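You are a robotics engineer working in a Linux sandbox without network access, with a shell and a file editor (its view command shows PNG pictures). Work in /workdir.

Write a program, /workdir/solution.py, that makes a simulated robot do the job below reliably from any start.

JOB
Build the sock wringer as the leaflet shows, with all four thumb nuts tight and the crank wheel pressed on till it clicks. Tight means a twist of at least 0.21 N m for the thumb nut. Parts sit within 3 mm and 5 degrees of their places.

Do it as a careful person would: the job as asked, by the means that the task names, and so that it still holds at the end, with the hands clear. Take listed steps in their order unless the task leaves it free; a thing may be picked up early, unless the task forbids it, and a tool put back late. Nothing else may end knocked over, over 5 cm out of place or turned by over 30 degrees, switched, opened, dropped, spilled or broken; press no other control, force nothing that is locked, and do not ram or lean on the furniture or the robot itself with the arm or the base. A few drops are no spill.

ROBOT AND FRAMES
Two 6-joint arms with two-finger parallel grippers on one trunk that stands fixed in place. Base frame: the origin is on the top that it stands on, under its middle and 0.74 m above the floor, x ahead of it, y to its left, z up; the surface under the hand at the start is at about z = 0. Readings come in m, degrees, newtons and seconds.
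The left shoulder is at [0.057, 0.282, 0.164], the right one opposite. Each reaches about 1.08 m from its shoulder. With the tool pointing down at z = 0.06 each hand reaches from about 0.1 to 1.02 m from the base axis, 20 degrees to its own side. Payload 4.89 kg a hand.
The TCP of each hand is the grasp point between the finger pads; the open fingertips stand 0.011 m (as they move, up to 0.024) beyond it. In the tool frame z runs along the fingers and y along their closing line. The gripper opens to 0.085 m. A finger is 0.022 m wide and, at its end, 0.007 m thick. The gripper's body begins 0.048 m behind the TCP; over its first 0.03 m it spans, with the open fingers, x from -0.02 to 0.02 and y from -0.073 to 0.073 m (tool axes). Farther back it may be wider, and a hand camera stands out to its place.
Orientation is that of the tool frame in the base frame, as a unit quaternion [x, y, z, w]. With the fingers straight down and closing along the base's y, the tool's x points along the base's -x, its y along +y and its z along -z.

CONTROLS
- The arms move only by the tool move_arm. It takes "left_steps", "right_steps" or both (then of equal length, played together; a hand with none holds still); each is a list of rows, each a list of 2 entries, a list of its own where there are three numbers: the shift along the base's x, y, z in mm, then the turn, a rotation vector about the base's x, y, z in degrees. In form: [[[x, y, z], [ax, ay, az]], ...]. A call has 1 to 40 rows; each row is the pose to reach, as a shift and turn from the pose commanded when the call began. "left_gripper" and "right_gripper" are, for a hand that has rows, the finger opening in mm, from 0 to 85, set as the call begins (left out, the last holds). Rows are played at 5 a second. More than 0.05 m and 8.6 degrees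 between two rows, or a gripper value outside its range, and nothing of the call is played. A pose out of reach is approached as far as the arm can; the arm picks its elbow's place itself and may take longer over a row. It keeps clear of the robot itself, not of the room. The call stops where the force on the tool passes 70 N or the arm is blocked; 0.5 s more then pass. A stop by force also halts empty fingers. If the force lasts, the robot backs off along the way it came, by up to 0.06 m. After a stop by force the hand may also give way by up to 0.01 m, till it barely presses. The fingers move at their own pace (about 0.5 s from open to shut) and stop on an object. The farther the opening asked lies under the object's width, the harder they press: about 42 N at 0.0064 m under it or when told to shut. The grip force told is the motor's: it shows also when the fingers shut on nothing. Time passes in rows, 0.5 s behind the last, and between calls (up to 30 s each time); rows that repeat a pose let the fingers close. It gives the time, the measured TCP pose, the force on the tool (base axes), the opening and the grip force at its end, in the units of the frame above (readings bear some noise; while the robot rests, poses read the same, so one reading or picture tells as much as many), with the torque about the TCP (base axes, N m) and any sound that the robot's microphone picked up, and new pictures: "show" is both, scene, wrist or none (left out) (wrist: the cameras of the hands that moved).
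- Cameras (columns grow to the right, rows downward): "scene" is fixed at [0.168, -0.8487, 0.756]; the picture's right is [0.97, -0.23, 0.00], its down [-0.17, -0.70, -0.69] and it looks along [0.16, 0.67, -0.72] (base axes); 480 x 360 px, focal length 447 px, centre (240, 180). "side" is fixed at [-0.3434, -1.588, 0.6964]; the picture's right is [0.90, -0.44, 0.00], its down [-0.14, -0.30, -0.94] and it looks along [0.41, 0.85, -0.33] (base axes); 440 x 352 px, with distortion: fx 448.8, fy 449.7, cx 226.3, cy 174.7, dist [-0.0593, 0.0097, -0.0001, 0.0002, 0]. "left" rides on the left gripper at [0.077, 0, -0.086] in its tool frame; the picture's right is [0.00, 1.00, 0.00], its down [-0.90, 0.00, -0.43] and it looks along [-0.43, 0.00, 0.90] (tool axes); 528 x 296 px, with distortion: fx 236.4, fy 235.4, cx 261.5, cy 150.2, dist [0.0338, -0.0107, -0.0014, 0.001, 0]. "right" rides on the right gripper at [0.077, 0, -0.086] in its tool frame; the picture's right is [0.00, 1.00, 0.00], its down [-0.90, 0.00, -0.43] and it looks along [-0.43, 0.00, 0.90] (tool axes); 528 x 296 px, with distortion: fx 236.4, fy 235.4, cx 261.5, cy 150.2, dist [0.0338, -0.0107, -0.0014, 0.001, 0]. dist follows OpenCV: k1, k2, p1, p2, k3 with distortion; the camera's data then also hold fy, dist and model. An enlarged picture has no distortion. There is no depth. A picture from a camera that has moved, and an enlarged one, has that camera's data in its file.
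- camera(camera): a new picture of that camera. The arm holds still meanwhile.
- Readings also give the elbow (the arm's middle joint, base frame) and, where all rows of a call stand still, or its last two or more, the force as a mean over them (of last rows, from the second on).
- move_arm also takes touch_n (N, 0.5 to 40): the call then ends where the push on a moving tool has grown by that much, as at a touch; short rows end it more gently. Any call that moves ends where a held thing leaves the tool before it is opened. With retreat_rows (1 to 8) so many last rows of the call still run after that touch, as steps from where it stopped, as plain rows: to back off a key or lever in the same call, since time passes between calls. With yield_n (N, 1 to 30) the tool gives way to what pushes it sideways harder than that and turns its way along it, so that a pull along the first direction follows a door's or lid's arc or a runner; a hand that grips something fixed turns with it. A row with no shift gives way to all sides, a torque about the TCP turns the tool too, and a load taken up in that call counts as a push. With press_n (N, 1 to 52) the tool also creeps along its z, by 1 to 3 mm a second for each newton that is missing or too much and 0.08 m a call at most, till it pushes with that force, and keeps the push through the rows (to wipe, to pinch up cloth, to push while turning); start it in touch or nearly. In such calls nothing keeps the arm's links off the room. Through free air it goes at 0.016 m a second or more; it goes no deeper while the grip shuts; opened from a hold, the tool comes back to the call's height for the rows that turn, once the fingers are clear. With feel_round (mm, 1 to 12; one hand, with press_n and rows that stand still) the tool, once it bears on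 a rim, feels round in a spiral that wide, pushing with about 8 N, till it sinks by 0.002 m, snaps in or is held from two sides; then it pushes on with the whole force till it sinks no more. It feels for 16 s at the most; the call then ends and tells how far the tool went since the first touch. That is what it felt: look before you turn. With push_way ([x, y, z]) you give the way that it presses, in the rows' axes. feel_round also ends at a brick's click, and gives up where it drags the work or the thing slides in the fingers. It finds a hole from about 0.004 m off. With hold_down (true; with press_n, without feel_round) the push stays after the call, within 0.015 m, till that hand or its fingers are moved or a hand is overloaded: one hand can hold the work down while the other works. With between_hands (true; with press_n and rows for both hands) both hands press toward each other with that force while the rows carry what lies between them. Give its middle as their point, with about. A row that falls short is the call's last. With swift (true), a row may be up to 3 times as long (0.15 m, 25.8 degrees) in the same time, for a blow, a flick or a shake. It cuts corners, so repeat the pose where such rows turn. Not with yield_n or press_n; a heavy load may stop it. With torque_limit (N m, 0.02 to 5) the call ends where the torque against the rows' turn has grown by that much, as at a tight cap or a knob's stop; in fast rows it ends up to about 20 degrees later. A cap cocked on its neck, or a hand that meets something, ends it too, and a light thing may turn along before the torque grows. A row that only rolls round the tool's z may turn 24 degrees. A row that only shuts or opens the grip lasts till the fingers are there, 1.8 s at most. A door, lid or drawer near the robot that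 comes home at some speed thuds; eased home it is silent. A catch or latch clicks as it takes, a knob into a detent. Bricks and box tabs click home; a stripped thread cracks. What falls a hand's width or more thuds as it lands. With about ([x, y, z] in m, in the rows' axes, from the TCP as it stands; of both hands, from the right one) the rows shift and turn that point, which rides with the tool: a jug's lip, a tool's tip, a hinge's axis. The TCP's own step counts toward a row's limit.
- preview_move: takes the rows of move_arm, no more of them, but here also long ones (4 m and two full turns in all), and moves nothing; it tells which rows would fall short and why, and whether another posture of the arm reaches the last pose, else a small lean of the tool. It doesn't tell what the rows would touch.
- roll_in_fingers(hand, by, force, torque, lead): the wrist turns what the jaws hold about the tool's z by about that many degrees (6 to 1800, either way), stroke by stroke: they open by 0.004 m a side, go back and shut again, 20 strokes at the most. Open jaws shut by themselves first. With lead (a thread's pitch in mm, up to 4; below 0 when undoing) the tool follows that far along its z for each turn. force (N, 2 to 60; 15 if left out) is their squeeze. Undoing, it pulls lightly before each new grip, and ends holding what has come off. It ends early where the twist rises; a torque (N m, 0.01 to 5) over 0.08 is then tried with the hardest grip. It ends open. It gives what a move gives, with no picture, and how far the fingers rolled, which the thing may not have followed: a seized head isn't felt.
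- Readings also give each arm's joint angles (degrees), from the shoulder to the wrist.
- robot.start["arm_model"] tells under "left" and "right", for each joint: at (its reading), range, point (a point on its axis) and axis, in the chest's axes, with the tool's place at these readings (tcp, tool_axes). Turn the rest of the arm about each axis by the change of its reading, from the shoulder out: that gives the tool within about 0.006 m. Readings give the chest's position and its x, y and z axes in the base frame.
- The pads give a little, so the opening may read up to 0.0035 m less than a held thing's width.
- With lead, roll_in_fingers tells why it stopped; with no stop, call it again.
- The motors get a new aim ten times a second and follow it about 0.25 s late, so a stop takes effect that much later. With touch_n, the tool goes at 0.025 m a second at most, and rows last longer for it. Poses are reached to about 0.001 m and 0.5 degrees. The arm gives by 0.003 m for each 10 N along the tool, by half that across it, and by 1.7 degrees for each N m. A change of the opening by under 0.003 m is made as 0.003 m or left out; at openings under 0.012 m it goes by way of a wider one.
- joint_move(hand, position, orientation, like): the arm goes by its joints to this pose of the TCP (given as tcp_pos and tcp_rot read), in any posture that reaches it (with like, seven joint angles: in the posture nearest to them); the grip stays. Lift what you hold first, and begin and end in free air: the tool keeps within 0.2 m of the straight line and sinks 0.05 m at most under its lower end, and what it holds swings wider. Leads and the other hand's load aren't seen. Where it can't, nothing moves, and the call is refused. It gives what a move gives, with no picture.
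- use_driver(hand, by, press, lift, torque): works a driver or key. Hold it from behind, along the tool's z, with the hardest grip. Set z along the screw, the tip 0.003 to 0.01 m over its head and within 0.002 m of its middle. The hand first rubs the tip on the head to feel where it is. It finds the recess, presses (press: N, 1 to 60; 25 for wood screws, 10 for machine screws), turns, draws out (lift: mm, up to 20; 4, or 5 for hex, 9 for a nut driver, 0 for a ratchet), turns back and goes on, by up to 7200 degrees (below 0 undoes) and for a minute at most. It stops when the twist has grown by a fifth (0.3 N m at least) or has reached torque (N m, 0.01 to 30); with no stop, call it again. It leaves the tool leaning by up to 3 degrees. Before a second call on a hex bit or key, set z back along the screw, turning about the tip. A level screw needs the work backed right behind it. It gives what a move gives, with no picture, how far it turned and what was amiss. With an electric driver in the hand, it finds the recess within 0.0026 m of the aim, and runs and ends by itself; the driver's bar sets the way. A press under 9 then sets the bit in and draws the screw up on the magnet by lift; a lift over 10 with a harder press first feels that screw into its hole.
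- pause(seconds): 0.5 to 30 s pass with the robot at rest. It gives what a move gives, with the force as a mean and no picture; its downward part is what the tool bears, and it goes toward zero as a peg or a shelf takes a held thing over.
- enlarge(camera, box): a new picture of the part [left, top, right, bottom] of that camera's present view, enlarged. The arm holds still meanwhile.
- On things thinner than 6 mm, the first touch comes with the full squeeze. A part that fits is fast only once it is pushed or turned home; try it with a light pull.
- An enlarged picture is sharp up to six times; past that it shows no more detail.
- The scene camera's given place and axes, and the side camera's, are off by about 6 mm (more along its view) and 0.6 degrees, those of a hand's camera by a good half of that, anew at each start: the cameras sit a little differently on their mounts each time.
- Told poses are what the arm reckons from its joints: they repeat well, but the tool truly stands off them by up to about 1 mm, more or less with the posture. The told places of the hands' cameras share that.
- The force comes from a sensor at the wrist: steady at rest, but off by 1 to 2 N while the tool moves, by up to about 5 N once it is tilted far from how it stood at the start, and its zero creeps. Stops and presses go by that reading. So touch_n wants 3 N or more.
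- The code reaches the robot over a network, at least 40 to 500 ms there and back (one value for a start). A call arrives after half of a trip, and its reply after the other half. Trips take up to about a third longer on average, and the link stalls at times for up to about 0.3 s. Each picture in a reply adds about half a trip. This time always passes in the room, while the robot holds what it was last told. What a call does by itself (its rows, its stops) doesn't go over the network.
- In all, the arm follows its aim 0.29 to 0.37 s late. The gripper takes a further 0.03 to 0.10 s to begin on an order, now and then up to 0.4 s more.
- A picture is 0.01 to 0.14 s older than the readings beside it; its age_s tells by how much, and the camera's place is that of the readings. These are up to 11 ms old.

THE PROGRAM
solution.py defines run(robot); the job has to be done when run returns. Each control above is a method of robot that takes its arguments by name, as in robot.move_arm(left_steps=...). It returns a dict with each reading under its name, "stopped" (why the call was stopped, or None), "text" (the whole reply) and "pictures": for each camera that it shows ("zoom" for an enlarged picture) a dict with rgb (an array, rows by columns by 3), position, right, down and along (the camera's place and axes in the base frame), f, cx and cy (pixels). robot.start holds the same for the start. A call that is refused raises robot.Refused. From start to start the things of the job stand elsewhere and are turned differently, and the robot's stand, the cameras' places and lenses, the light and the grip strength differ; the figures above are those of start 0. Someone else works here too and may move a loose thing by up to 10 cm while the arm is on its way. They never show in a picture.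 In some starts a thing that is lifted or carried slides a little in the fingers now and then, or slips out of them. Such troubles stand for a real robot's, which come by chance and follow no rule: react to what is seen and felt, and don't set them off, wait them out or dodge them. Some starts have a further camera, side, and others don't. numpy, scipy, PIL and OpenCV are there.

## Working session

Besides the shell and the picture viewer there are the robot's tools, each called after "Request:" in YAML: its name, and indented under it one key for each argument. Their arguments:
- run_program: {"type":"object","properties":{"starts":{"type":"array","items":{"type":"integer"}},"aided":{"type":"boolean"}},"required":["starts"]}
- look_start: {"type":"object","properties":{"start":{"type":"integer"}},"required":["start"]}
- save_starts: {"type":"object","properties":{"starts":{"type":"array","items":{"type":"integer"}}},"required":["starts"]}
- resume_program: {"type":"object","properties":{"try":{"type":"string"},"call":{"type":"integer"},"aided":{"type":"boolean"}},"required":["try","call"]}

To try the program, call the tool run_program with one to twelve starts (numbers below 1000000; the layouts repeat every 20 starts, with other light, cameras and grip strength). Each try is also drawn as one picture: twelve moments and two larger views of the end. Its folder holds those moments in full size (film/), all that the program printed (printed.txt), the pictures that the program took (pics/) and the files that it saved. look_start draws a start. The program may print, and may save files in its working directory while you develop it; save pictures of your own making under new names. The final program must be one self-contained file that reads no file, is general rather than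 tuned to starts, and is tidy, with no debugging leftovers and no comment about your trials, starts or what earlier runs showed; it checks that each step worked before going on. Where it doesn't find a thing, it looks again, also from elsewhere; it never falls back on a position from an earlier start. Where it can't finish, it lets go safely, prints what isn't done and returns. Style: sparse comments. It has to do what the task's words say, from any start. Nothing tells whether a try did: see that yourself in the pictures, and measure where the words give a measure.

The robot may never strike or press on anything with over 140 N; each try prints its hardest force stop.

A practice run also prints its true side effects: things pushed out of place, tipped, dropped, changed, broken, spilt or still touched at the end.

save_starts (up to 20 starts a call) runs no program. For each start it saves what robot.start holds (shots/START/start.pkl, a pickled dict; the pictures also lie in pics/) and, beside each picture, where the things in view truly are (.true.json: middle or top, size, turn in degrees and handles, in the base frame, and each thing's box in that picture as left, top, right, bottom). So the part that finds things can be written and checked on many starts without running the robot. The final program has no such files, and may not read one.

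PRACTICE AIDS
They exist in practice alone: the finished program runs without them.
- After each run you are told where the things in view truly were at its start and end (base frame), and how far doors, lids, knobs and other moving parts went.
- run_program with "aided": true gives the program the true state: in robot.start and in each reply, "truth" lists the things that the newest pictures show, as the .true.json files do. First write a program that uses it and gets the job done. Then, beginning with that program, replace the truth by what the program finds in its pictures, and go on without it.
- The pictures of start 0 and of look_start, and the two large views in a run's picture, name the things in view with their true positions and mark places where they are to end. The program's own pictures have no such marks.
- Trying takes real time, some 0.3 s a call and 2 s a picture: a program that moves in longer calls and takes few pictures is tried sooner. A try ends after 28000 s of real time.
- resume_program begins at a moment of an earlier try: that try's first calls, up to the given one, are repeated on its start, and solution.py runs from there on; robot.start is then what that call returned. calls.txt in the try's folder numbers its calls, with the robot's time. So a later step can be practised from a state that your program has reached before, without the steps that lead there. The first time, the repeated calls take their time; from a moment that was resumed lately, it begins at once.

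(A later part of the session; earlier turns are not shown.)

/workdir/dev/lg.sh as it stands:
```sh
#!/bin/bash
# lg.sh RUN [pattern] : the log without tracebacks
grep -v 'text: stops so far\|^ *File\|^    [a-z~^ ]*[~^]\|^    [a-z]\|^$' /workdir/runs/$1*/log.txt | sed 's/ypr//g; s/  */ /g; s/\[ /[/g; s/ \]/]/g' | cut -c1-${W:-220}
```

View /workdir/pics/ends.png

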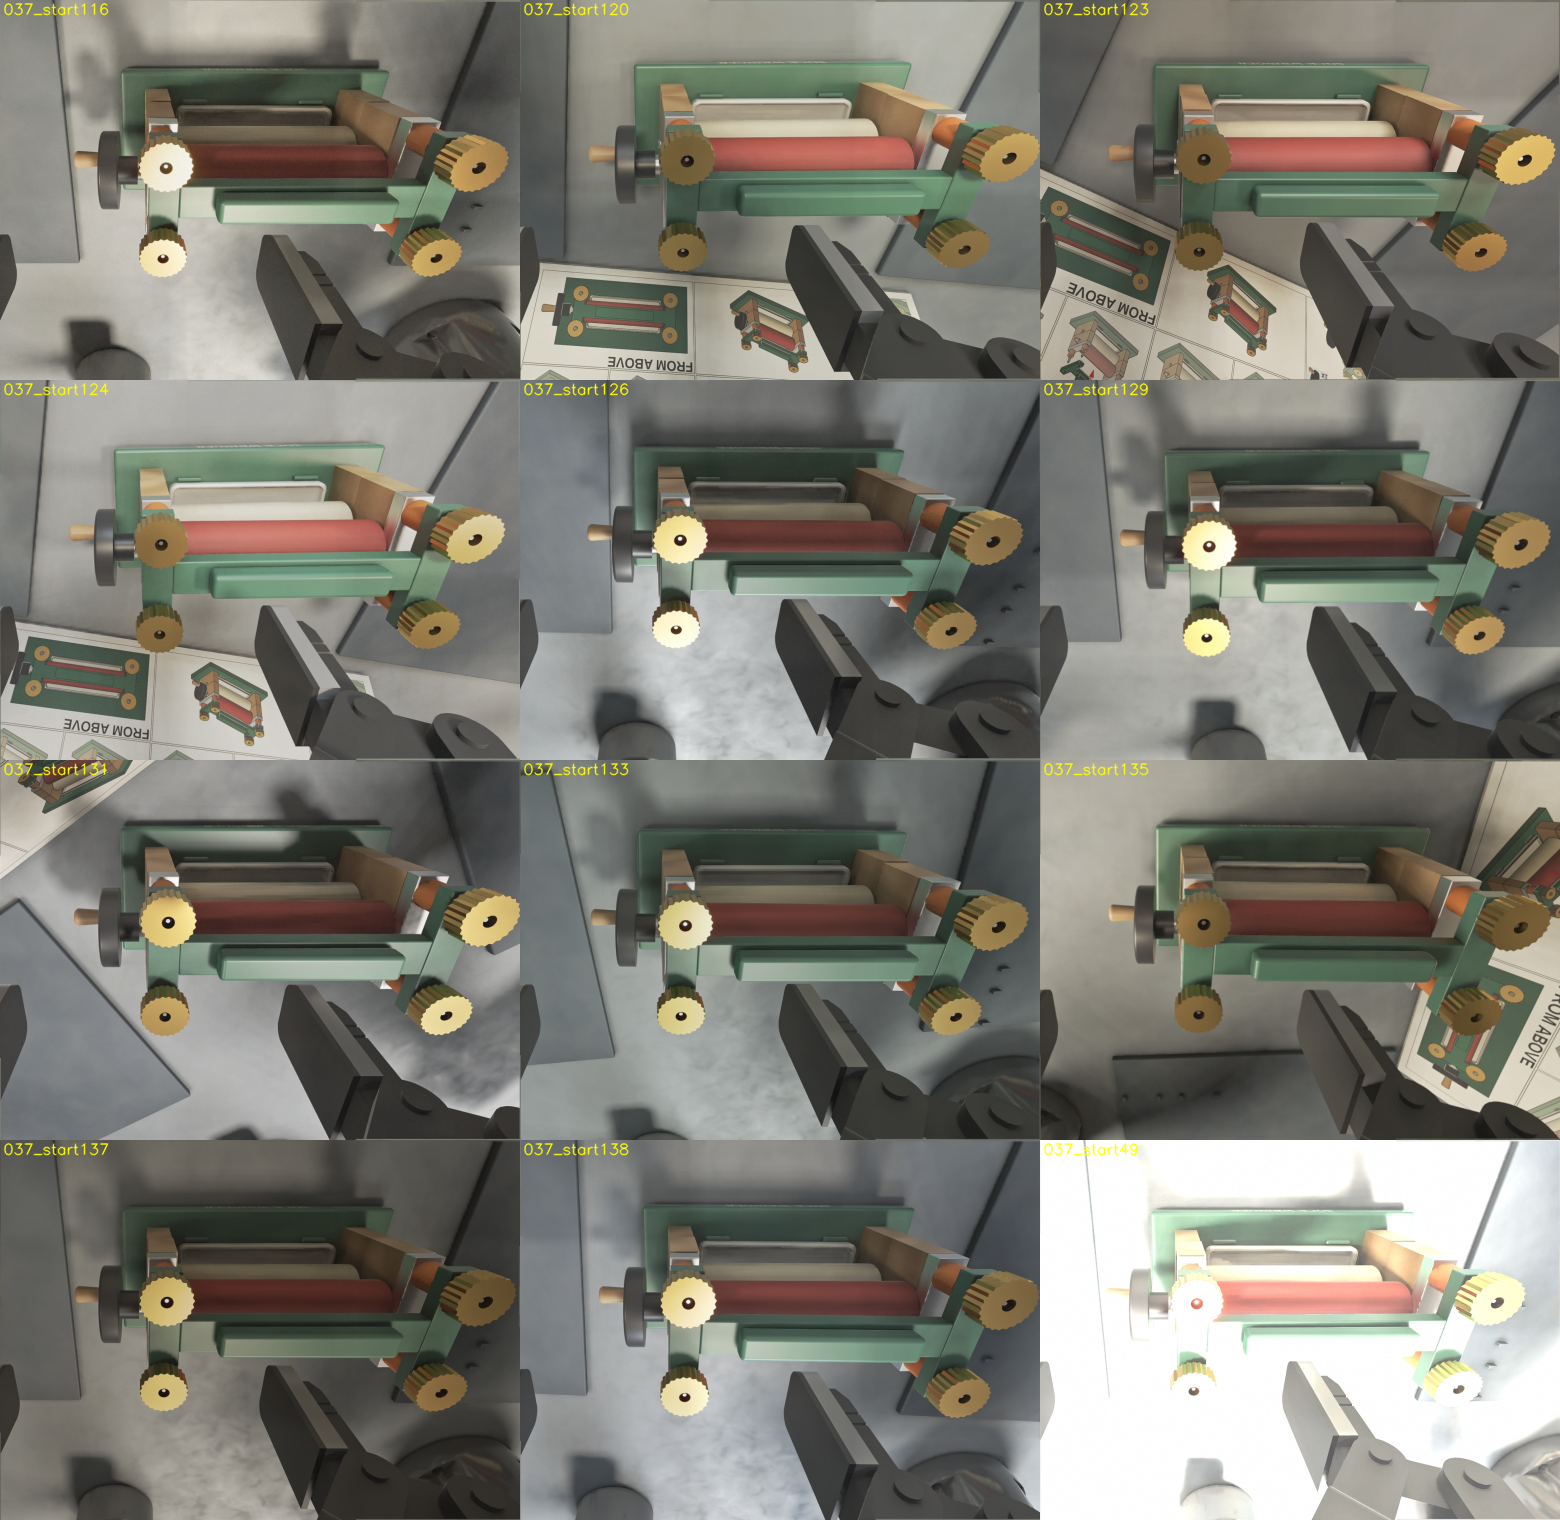

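```bash
cd /workdir && W=200 dev/lg.sh 037_start138 | sed -n '/press_crank/,$p' | grep -v "END nut" | head -44
```

```text
 965 2266.0 press_crank
 967 2275.8 > move_arm right 16 {'touch_n': 8} p [344.2 -134.1 152.6] F [0.7, 1.1, 0.1] M [-0.12, 0.16, 0.04] o 0.0304 0.0 | 
 967 2275.8 other p [334.1 52.6 169.2] F [0.6, -4.3, -1.3] M [0.41, 0.08, -0.03] 0.1
 968 2277.4 > move_arm right 3 {'right_gripper': 0.0} p [344.2 -134.1 152.7] F [0.6, 1.3, 0.6] M [-0.1, 0.23, -0.25] o 0.0161 46.5 | 
 968 2277.4 other p [334.1 52.6 169.2] F [0.3, -4.0, -1.3] M [0.38, 0.05, 0.0] 0.0
 969 2279.2 other p [344.2 -134.1 152.7] F [1.1, 1.9, 0.0] M [-0.22, 0.16, -0.3] 46.9
 970 2283.2 > move_arm left 16 {'touch_n': 8} p [333.4 14.5 98.8] F [0.2, -3.0, -0.7] M [0.41, 0.04, 0.02] o 0.0319 0.1 | 
 970 2283.2 other p [344.2 -134.1 152.7] F [0.6, 2.2, 1.0] M [-0.46, 0.19, -0.47] 47.1
 971 2285.6 > move_arm left 12 {'touch_n': 6} p [334. 4.6 99.8] F [-0.2, -1.3, -0.7] M [0.44, 0.02, 0.03] o 0.0319 0.0 | row 9 (left): TOUCH
 971 2285.6 other p [344.2 -134.1 152.7] F [0.9, 1.4, 0.1] M [-0.1, 0.09, -0.06] 46.5
 972 2287.0 > move_arm left 3 {'press_n': 30, 'push_way': [0.06318321679834682, -0.9980019444445052, -0.0]} p [334.3 1.8 100.3] F [-1.6, 24.6, 4.6] M [0.66, 0.09, -0.04] o 0.0329 2.3 | 
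 972 2287.0 other p [344.2 -134.6 152.7] F [1.0, -0.2, 0.2] M [-0.36, 0.18, -0.06] 46.7
 972 2287.0 text: heard: snap
 973 2289.2 other p [344.2 -134.5 152.7] F [0.5, -0.9, 0.7] M [-0.49, 0.14, -0.25] 46.7
 974 2290.8 other p [344.2 -134.5 152.7] F [0.6, -1.7, 0.9] M [-0.2, 0.15, -0.16] 47.1
 975 2292.3 other p [344.2 -134.5 152.7] F [0.7, -2.5, 0.1] M [0.22, 0.1, 0.04] 46.6
 976 2294.3 other p [344.2 -134.5 152.7] F [0.6, -2.2, 0.1] M [0.18, 0.11, 0.04] 47.3
 977 2297.1 > move_arm left 10 {'touch_n': 6} p [335.5 -17.3 95.7] F [0.1, -2.9, -0.2] M [0.42, 0.05, 0.01] o 0.0679 0.1 | 
 977 2297.1 other p [344.2 -134.5 152.7] F [0.7, -0.5, 0.1] M [-0.39, 0.12, -0.14] 46.7
 978 2298.7 > move_arm left 3 {'left_gripper': 50.0} p [337.3 -16.6 96.1] F [4.5, 0.2, 1.4] M [0.44, -0.04, 0.21] o 0.0536 17.8 | 
 978 2298.7 other p [344.2 -134.5 152.7] F [0.6, -0.7, 0.1] M [-0.25, 0.11, -0.05] 47.2
 979 2300.3 > move_arm left 5 {'touch_n': 6} p [337.2 -16.5 96.1] F [2.7, -1.9, -0.1] M [0.45, -0.01, 0.05] o 0.0536 17.5 | row 5 (left): TOUCH
 979 2300.3 other p [344.2 -134.4 152.7] F [0.0, 0.1, 1.6] M [-0.14, 0.24, 0.13] 46.5
 980 2301.9 other p [344.2 -134.4 152.7] F [0.5, 2.1, 0.4] M [-0.46, 0.1, -0.16] 46.6
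 981 2304.3 other p [344.2 -134.4 152.7] F [0.7, 0.2, 0.0] M [0.13, 0.13, 0.06] 47.0
 983 2307.9 == checkpoint 983
1000 2326.9 fit sight_base stack [161] sup 0.51 n491 d[1.42 -1.2 0.01] r[0. 0.01 -0.16]
1000 2326.9 fit sight_base stack [161] sup 0.60 n488 d[1.73 -1.51 0.] r[-0. -0. -0.49]
1000 2326.9 END drive roller 0.90 d[1.55 0.28 0.7] r[0.04 -1.18 0.29]
1000 2326.9 END lower roller 0.92 d[-0.34 0.16 -0.32] r[0. -1.22 0.1]
1000 2326.9 END tray 0.95 d[-0.47 0.4 -0.4] r[6.61 0.3 -0.68]
1000 2326.9 END crank 0.87 d[1.97 0.17 -0.11] r[3.53 -0.32 -0.04]
1000 2326.9 == checkpoint 1000
1002 2339.2 == checkpoint 1002
```

```bash
cd /workdir && wc -l src/*.py && grep -n "def " src/h_job.py
```

```text
   122 src/a_geometry.py
   327 src/b_shapes.py
   223 src/c_fit.py
   253 src/d_find.py
   295 src/e_arm.py
   362 src/f_plan.py
   307 src/g_bench.py
   468 src/h_job.py
  2357 total
3:def seats(places, z, R=np.eye(4)):
7:def crank_seat(outward):
38:def density(part):
48:    def vacant(self, name, places):
56:    def clicked(self):
59:    def undone(self):
64:    def goals(self, name, places):
78:    def crank_effort(self, outward):
89:    def stagings(self, part, stances, upright):
101:    def choose(self, parts, goals):
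120:    def approach(self, part, move, goals):
153:    def take(self, part, move):
170:    def lift(self, move):
177:    def check_hold(self, arm):
196:    def aim_at(self, arm, target, short):
205:    def left_to_go(arm, target):
208:    def put(self, move):
237:    def lay(self, move):
246:    def thread(self, move):
260:    def perch(self, move):
267:    def tighten(self, move):
287:    def slip_on(self, move):
298:    def steady(self, arm, T):
306:    def press_crank(self):
336:    def centre_roller(self, arm, grasp, way):
344:    def verify(self, part, views):
361:    def put_back(self, arm):
377:    def free_hands(self):
387:    def recover(self):
397:    def hunt(self, name):
407:    def adopt(self, name, places):
415:    def advance(self, name, places):
442:    def build(self):
455:    def finish(self):
462:def run(robot):
```

```bash
cd /workdir && cat src/h_job.py
```

```text
# ---------------------------------------------------------------- the job

def seats(places, z, R=np.eye(4)):
    return [placed(R, np.array([x, y, z]) * MM) for x, y in places]


def crank_seat(outward):
    """The crank's place, handle down, on the shaft end that points this way."""
    return frame(np.cross(outward, -EZ), outward, (113 * outward + 83 * EZ) * MM)


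ENDS = [(-STUD_X, 0), (STUD_X, 0)]
STUDS = [(-STUD_X, -STUD_Y), (STUD_X, STUD_Y), (-STUD_X, STUD_Y), (STUD_X, -STUD_Y)]
ACROSS, ALONG = turn(EZ, 90), turn(EY, 90)
STEPS = [("drip tray", "tray", seats([(0, 0)], 21)),
         ("lower blocks", "block", seats(ENDS, 34.5, ACROSS)),
         ("lower roller", "lower roller", seats([(0, 0)], 46, ALONG)),
         ("upper blocks", "block", seats(ENDS, 71.5, ACROSS)),
         ("drive roller", "drive roller", seats([(0, 0)], 83, ALONG)),
         ("keeper plates", "plate", seats(ENDS, 95, ACROSS)),
         ("springs", "spring", seats(STUDS, 108)),
         ("top bridge", "bridge", seats([(0, 0)], 121)),
         ("thumb nuts", "nut", seats(STUDS, 133.5)),
         ("crank wheel", "crank", [crank_seat(EX), crank_seat(-EX)])]
# Parts that no stud guides: how high over its seat each gets a last look, and how far it may be off (mm).
UNGUIDED = {"tray": (9, 2.0), "lower roller": (28, 1.2), "drive roller": (28, 1.2)}
THREADED = ("block", "plate", "spring", "bridge")
# How a part may be put down on its way to standing upright; from a slant it tips the rest of the way.
STANCES = {"block": [turn(axis, degrees) for axis in (EX, EY) for degrees in (90, -90)],
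           "plate": [turn(EX, 90)], "spring": [turn(EY, 90)],
           "nut": [turn(EY, degrees) @ turn(EZ, spin) for degrees in (105, 60) for spin in range(0, 360, 30)],
           "crank": [turn(EY, degrees) @ turn(EZ, spin) for degrees in (50, 70) for spin in range(0, 360, 45)]}
LEANS = {"lower roller": 40, "drive roller": 40, "nut": 31, "crank": 62}
SQUEEZE = {"tray": 3, "spring": 5.5}
NUT_TORQUE, PLAY = 0.3, 2.5 * MM


def density(part):
    """Pixels to the millimetre for a close view; a finer one would show the nut's knurls and no rim."""
    return 3.0 if part.name == "nut" else float(np.clip(0.16 / part.shape.reach, 2.4, 6))


class Job(Bench):
    """Takes the parts one by one and fits them."""

    spot, pressed_on = np.array([0.35, 0, 0]), False

    def vacant(self, name, places):
        seated = [t for t in self.things if t.seat is not None]
        if name == "crank":
            shafts = [t.seat[:3, 2] for t in seated if t.name == "drive roller"]
            places = [seat for seat in places if all(seat[:3, 2] @ shaft > 0 for shaft in shafts)]
        return [seat for seat in places if all(distance(seat, t.seat) > 0.005 for t in seated)]

    @property
    def clicked(self):
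        return any("click" in sound or "snap" in sound for sound in self.sounds)

    def undone(self):
        return [step for step in STEPS if self.vacant(*step[1:])] + [("crank's click", None, [])] * (not self.pressed_on)

    # -------------------------------------------------------- choosing

    def goals(self, name, places):
        options = [(seat, 0.0) for seat in self.vacant(name, places)]
        if name == "drive roller":
            ways = [places[0], places[0] @ turn(EY, 180)]
            efforts = [min(20.0, self.crank_effort(seat[:3, 2])) for seat in ways]
            options = [(seat, effort - min(efforts)) for seat, effort in zip(ways, efforts)]
        goals = []
        for seat, cost in options:
            way, rise, lean = -EZ, ABOVE - apply(seat, SHAPES[name].cloud)[:, 2].min(), LEANS.get(name, 16)
            if name == "crank":
                way, rise = -(self.base.pose @ seat)[:3, 2], 0.03
            goals += [Target(self.base.pose @ seat @ same, way, rise, seat @ same, cost, lean) for same in likenesses(name)]
        return goals

    def crank_effort(self, outward):
        """How hard it will be to press the crank onto the finished wringer from this side."""
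        things = [t for t in self.things if not t.loose]
        things += [Thing(name, self.base.pose @ seat) for _, name, places in STEPS[:-1] for seat in places]
        seat = crank_seat(outward)
        crank = Thing("crank", self.base.pose @ seat)
        planner, target = Planner(self.arms.values(), crank, things, []), Target(crank.pose, -crank.pose[:3, 2], 0.03, seat)
        usable = [g for g in grasps("crank") if tilt(g.pose) < 62 and tilt(crank.pose @ g.pose) < 47]
        return planner.pressing()[0] + min(planner.putting(arm, crank.pose @ g.pose, g.width, target)[0] + tilt(g.pose) / 30
                                           + 3 * (arm is not self.lookers(-1)[0]) for arm in self.arms.values() for g in usable[::2])

    def stagings(self, part, stances, upright):
        """Targets on free spots, from where the part is taken anew."""
        targets = []
        for (rank, spot), stance in itertools.product(enumerate(self.spots(part)), stances):
            no_gain = angle(stance[2, :3], part.pose[2, :3]) < 25
            if upright or not no_gain or np.linalg.norm(spot - part.pose[:3, 3]) > 0.05:
                for yaw in range(0, 360, 30):
                    T = resting(part.shape, turn(EZ, yaw) @ stance, *spot[:2], self.ground(*spot[:2]))
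                    cost = 2.5 + 0.15 * rank + 3 * no_gain * part.setbacks.count("moved")
                    targets.append(Target(T, -EZ, 0.05, cost=cost, onward=upright * (1 if no_gain else 0.3)))
        return targets

    def choose(self, parts, goals):
        """The part that is easiest to bring to one of the goals, with its first move."""
        name, options = parts[0].name, []
        planners = [Planner(self.arms.values(), part, self.things, goals) for part in parts]
        if self.on_stud(name, parts[0].pose):
            below = [replace(goal, lean=1) for goal in goals if distance(goal.pose, parts[0].pose) < 0.025]
            return parts[0], planners[0].transfer(parts[0].pose, below)
        uprights = [ALONG] if "roller" in name else [same for same in likenesses(name) if same[0, 0] > 0.99]
        for stances, good_enough in ((None, 3.5), (uprights, np.inf), (STANCES.get(name, []), np.inf)):
            for planner in planners:
                targets = goals if stances is None else self.stagings(planner.part, stances, stances is uprights)
                options.append((planner.part, planner.transfer(planner.part.pose, targets)))
            options = [option for option in options if option[1]]
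            if any(move.cost < good_enough for _, move in options):
                break
        return min(options, key=lambda option: option[1].cost, default=(None, None))

    # -------------------------------------------------------- taking

    def approach(self, part, move, goals):
        """Brings a hand over a part and makes sure of its pose. Gives the move that suits it then."""
        arm, views = move.arm, []
        self.park(arm.other)
        grasp = part.pose @ move.grasp.pose
        over = placed(aligning(grasp[:3, 2], -EZ) @ grasp, grasp[:3, 3] + max(0.13, move.lift + 0.03) * EZ)
        for T in sorted([over @ shift(y=side * 0.08) for side in (1, -1)], key=lambda T: distance(T, arm.pose)):
            if not views:
                with suppress(Blocked):
                    self.travel(arm, T, move.opening, [grasp])
                    views.append(arm.look(part.corners(0.008), density(part)))
        for _ in range(4):
            grasp = part.pose @ move.grasp.pose
            self.travel(arm, grasp @ shift(z=-HOVER), move.opening, [grasp])
            if self.over_base(part):
                self.sight_base([arm.look(self.base.corners(0.005), 2.4)])
            views.append(arm.look(part.corners(0.008), density(part)))
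            if not self.inspect(part, views):
                self.things.remove(part)
                arm.failed.append(grasp)
                raise Failure(f"the {part.name} is not where it was")
            for _ in range(10):
                _, move = self.choose([part], goals)
                if move is None or move.arm is not arm:
                    return None
                grasp = part.pose @ move.grasp.pose
                if twist(grasp, arm.pose) > 40 or arm.reaches(grasp):
                    break
                arm.failed.append(grasp)
            if distance(grasp @ shift(z=-HOVER), arm.pose) < 0.03 and twist(grasp, arm.pose) < 16:
                return move
        return None

    def take(self, part, move):
        arm, grasp, width = move.arm, part.pose @ move.grasp.pose, move.grasp.width
        arm.failed.append(grasp)
        arm.go(grasp @ shift(z=-HOVER), move.opening)
        arm.align(grasp @ shift(z=-0.045))
        if arm.probe(0.045 * grasp[:3, 2], 7, 4 * MM):
            if distance(arm.pose, grasp) > 2 * MM:
                arm.withdraw(move.opening, 0.08)
                raise Failure(f"the hand met something on its way to the {part.name}")
            arm.go(arm.pose @ shift(z=-0.7 * MM))
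        arm.grip(width - SQUEEZE.get(part.name, 8) * MM)
        if abs(arm.opening - width + MM) > 3.5 * MM:
            arm.withdraw(move.opening)
            raise Failure(f"the {part.name} was not gripped")
        arm.failed.pop()
        arm.held, arm.hold, arm.taken = part, inv(arm.pose) @ part.pose, (arm.aim, move)

    def lift(self, move):
        arm, lifted = move.arm, moved(move.arm.aim, LIFT * EZ)
        if move.lift <= LIFT and not self.over_base(arm.held):
            arm.follow([lifted, lifted @ shift(z=-0.045)], speed=0.4)
        elif arm.probe(move.lift * EZ, 12, 3 * MM):
            raise Failure(f"the {arm.held.name} is stuck")

    def check_hold(self, arm):
        """Measures how the part sits in the fingers, for it may have slid."""
        part, tool = arm.held, arm.pose
        view = arm.look(part.corners(0.01), 1.5 * density(part))
        if not arm.holding:
            raise Failure(f"the {part.name} slipped out of the fingers")
        best = fit(part.shape, part.pose, [view], (), (1.2, 0.7, 0.5), stiffness((0.3, 0.3, 0.15), (0.2, 0.5, 0.2), tool))
        least = best.support + 0.1
        for down, degrees in itertools.product((0, 0.004, 0.008), (0, -7, 7)):
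            start = nudged(part.pose, np.r_[-down * EZ, np.radians(degrees) * tool[:3, 1]])
            slid = fit(part.shape, start, [view], prior=stiffness((1.5, 0.3, 4), (0.3, 6, 0.3), tool))
            if slid.support > least:
                best, least = slid, slid.support
        if best.support < 0.15 or distance(best.pose, part.pose) > 0.008 or twist(best.pose, part.pose) > 12:
            raise Failure(f"the {part.name} has slid too far in the fingers")
        part.pose, arm.hold = best.pose, inv(tool) @ best.pose

    # -------------------------------------------------------- putting

    def aim_at(self, arm, target, short):
        """Measures the hold and the base, and lines the part up `short` metres before its target."""
        self.check_hold(arm)
        if target.final:
            self.sight_base([arm.look(self.base.corners(0.005), 2.4)])
            target.pose = self.base.pose @ target.seat
        arm.align(moved(target.pose @ inv(arm.hold), -short * target.way))

    @staticmethod
    def left_to_go(arm, target):
        return float((target.pose - arm.held.pose)[:3, 3] @ target.way)

    def put(self, move):
        """Carries the held part to its target and lets go of it there."""
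        arm, part, target = move.arm, move.arm.held, move.target
        seat_it = {"nut": self.perch, "crank": self.slip_on}.get(part.name, self.thread)
        if part.name in UNGUIDED or not target.final:
            seat_it = self.lay
        T = target.pose @ inv(arm.hold)
        self.travel(arm, moved(T, -target.rise * target.way), then=[T])
        for _ in range(3):
            self.aim_at(arm, target, target.rise)
            if seat_it(move):
                break
            arm.go(moved(arm.aim, (self.left_to_go(arm, target) - target.rise) * target.way), speed=0.3)
        else:
            raise Failure(f"the {part.name} did not go into its place")
        arm.failed, arm.other.failed = [], []
        if self.on_stud(part.name, part.pose):
            part.pose = shift(*part.pose[:3, 3])
            return self.tighten(move) if tilt(arm.pose) < 4 else arm.withdraw(move.release)
        arm.withdraw(move.release)
        part.pose, part.seat = levelled(part.name, target.pose), target.seat
        if not target.final:
            part.setbacks.append("moved")
        else:
            view = arm.look(part.corners(0.02), density(part))
            if part.name in UNGUIDED:
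                self.sight_base([view])
            self.verify(part, [view])

    def lay(self, move):
        arm, target = move.arm, move.target
        short = UNGUIDED[arm.held.name][0] * MM if target.final else 0.008
        if not arm.probe((self.left_to_go(arm, target) - short) * target.way, 10, 4 * MM):
            if target.final:
                self.aim_at(arm, target, short)
            arm.probe((short + 0.003) * target.way, 4)
        return self.left_to_go(arm, target) < (2 if target.final else 5) * MM

    def thread(self, move):
        """Lowers a part over its studs, feeling round wherever it catches."""
        arm, target = move.arm, move.target
        for yaw in (0, 0, 0, 0.7, -1.4):
            if yaw:
                arm.go(placed(turn(EZ, yaw) @ arm.aim, arm.aim[:3, 3] + MM * EZ))
            arm.probe((self.left_to_go(arm, target) - (move.drop or -0.003)) * target.way, 5, 3 * MM)
            if self.left_to_go(arm, target) > move.drop + 2.5 * MM:
                on_tips = apply(arm.held.pose, arm.held.shape.cloud)[:, 2].min() > (LEDGE + 4) * MM
                arm.press(target.way, 7, feel_round=4 if on_tips else 2)
            if self.left_to_go(arm, target) <= move.drop + 2.5 * MM:
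                return True
        return False

    def perch(self, move):
        """Sets a nut over the tip of its stud, down to the thread."""
        arm, target = move.arm, move.target
        arm.probe((self.left_to_go(arm, target) - 0.002) * target.way, 4, 1.5 * MM)
        arm.press(target.way, 5, feel_round=3)
        return 3.5 * MM < self.left_to_go(arm, target) < 7.5 * MM and self.on_stud("nut", arm.held.pose)

    def tighten(self, move):
        """Turns a nut down its stud till it is tight. One that jams on the way is undone again."""
        arm, target, part, wide = move.arm, move.target, move.arm.held, move.grasp.width + 2 * MM
        left, axis = self.left_to_go(arm, target), part.pose[:2, 3]
        for _ in range(6):
            degrees, tight = arm.roll(1800, NUT_TORQUE)
            left -= degrees / 360 * MM
            if tight or arm.opening < wide:
                break
            upright = aligning(part.pose[:3, 2], EZ) @ part.pose
            arm.align(placed(upright, (*axis, target.pose[2, 3] + max(left, 0))) @ inv(arm.hold))
        if tight and left > 2.5 * MM:
            for _ in range(4):
                if arm.opening > wide:
                    arm.roll(-1800, 1.5 * NUT_TORQUE)
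        arm.withdraw(move.release)
        if not tight or left > 2.5 * MM:
            raise Failure("the nut did not run down its thread")
        part.pose, part.seat = self.base.pose @ target.seat, target.seat

    def slip_on(self, move):
        """Slides the crank onto the shaft as far as it goes freely."""
        arm, target = move.arm, move.target
        self.sounds.clear()
        for _ in range(3):
            arm.probe((self.left_to_go(arm, target) + 0.004) * target.way, 6, 1.5 * MM)
            if self.left_to_go(arm, target) < 3 * MM:
                return True
            arm.press(target.way, 8, feel_round=4)
        return False

    def steady(self, arm, T):
        """Takes hold of the wringer by the bridge's handle."""
        self.travel(arm, T @ shift(z=-0.06), 0.03, [T])
        arm.engaged = True
        if arm.probe(0.06 * T[:3, 2], 8, 4 * MM) and distance(arm.pose, T) > 0.005:
            raise Failure("the hand met something on its way to the bridge")
        arm.grip(0)

    def press_crank(self):
        """Presses on the wheel's face till it clicks, while the other hand holds the wringer."""
        crank = self.named("crank")[0]
        self.spot = crank.pose[:3, 3]
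        _, arm, press, grasp, hold = Planner(self.arms.values(), crank, self.things, []).pressing()
        if arm is None:
            raise Failure("no way to press the crank was found")
        way = -crank.pose[:3, 2]
        self.steady(arm.other, hold)
        self.travel(arm, moved(press, -0.01 * way) @ shift(z=-0.06), PRESS_OPENING, [press])
        arm.engaged = True
        if arm.probe(0.06 * press[:3, 2], 8, 4 * MM):
            raise Failure("the hand met something on its way to the crank")
        if not arm.probe(0.022 * way, 6):
            self.things.remove(crank)
            raise Failure("the crank is off its shaft")
        arm.press(way, 30)
        for force in (45, 52, 52, 52):
            if not self.clicked and distance(arm.pose, press) < 0.018:
                arm.press(way, force)
        slid = (arm.pose - press)[:3, 3] * (1, 1, 0)
        self.move_base(moved(self.base.pose, slid - PLAY * way))
        arm.go(moved(arm.aim, -0.024 * way), speed=0.15)
        arm.align(moved(press, slid - 0.01 * way))
        if not self.clicked:
            raise Failure("the crank did not click")
        self.centre_roller(arm, moved(grasp, slid), way)
        self.pressed_on = True
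        arm.other.withdraw(0.03, 0.06)

    def centre_roller(self, arm, grasp, way):
        """The press has pushed the drive roller to the end of its play: draws it back by the wheel."""
        arm.grip(0.068)
        if not arm.probe((grasp - arm.aim)[:3, 3], 6, 3 * MM):
            arm.grip(0.05)
            arm.probe(-PLAY * way, 6, 0.6 * MM)
        arm.withdraw(0.068)

    def verify(self, part, views):
        """Checks that a part sits in its seat; if not, it counts as loose again."""
        others = self.others(part)
        fitted = refine(KINDS[part.name], part.pose, views, others, thorough=True)
        off = np.abs((fitted.pose - part.pose)[:3, 3] @ self.base.pose[:3, :3]) / MM
        lean = 90 - abs(90 - angle(fitted.pose[:3, 2], part.pose[:3, 2]))
        slack = 1 + 0.3 * part.setbacks.count("seat")
        if part.name in UNGUIDED:
            wrong = off[0] > UNGUIDED[part.name][1] * slack or off[1] > 2.5 or off[2] > 3 or lean > 2 * slack
        else:
            wrong = off.max() > (12 if part.name == "crank" else 5) * slack
        if wrong and fitted.support > max(0.55, judge(part.shape, part.pose, views, others).support + 0.08):
            part.pose, part.seat = levelled(part.name, fitted.pose), None
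            part.setbacks.append("seat")

    # -------------------------------------------------------- setbacks

    def put_back(self, arm):
        """Empties a hand: what it still holds goes back to where it was taken."""
        part, (origin, move) = arm.held, arm.taken
        if arm.holding and self.on_stud(part.name, part.pose):
            return arm.withdraw(move.opening, 0.07)
        with suppress(Failure):
            if arm.holding and np.linalg.norm((arm.pose - origin)[:2, 3]) > 0.002:
                self.travel(arm, moved(origin, max(move.lift, 0.04) * EZ))
        with suppress(Failure):
            if arm.holding:
                arm.probe((origin[2, 3] - arm.aim[2, 3] - 0.003) * EZ, 5, 3 * MM)
        if not arm.holding:
            self.things.remove(part)
        self.spot = part.pose[:3, 3]
        arm.withdraw(move.opening, 0.07)

    def free_hands(self):
        for arm in self.arms.values():
            with suppress(Failure):
                if arm.engaged:
                    arm.withdraw(max(arm.opening, 0.03), 0.06)
        for arm in self.arms.values():
            with suppress(Failure):
                if arm.held:
                    self.put_back(arm)

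    def recover(self):
        """Empties the hands, then looks over the wringer and the spot where something went wrong."""
        self.free_hands()
        for view in self.look_over(self.base.pose[:3, 3]):
            self.find_base(view)
        with suppress(Failure):
            self.examine(self.spot)
        if self.missing():
            self.update(self.look_over(self.spot))

    def hunt(self, name):
        """Looks for a part all over the table, and then more closely on the wringer and the boards."""
        self.search([name], STATIONS)
        places = [apply(t.pose, (x, 0, 0)) for t in self.things for x in (0.07, -0.07) if t is self.base or t.name in BOARDS]
        for point in sorted(places, key=lambda point: np.linalg.norm(point - self.spot)):
            with suppress(Failure):
                if name in self.missing():
                    self.examine(point)
        self.search([name], FURTHER)

    def adopt(self, name, places):
        """A part that has slid down its studs by itself counts as fitted."""
        for part, goal in itertools.product(self.named(name), self.goals(name, places)):
            if part.loose and distance(part.pose, goal.pose) < 3.5 * MM and twist(part.pose, goal.pose) < 12:
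                part.pose, part.seat = goal.pose, goal.seat
                return True
        return False

    def advance(self, name, places):
        """Takes one part a move further."""
        if name in self.missing():
            self.hunt(name)
        if name in THREADED and self.adopt(name, places):
            return
        parts, goals = [t for t in self.named(name) if t.loose], self.goals(name, places)
        if not parts:
            raise Stop(f"no {name} was found")
        parts = [t for t in parts if self.on_stud(name, t.pose)] or [t for t in parts if self.over_base(t)] or parts
        part, move = self.choose(parts, goals)
        self.spot = (part or parts[0]).pose[:3, 3]
        if move is None:
            raise Failure(f"no way to take the {name} was found")
        arm = move.arm
        try:
            move = self.approach(part, move, goals)
            if move:
                self.take(part, move)
                if self.on_stud(name, part.pose):
                    return self.tighten(move)
                self.lift(move)
                self.put(move)
        except Blocked:
            part.setbacks.append(arm)
            raise

    def build(self):
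        self.survey()
        tries = collections.Counter()
        while self.undone():
            title, name, places = self.undone()[0]
            tries[title] += 1
            if tries[title] > 8 + 5 * len(places):
                raise Stop(f"the {title} could not be fitted")
            try:
                self.advance(name, places) if name else self.press_crank()
            except Failure:
                self.recover()

    def finish(self):
        self.free_hands()
        for arm in self.arms.values():
            with suppress(Failure):
                self.park(arm)


def run(robot):
    job = Job(robot)
    try:
        job.build()
    except (Failure, Stop) as trouble:
        print(f"Stopped: {trouble}. Not done: {', '.join(step[0] for step in job.undone())}.")
    job.finish()
```

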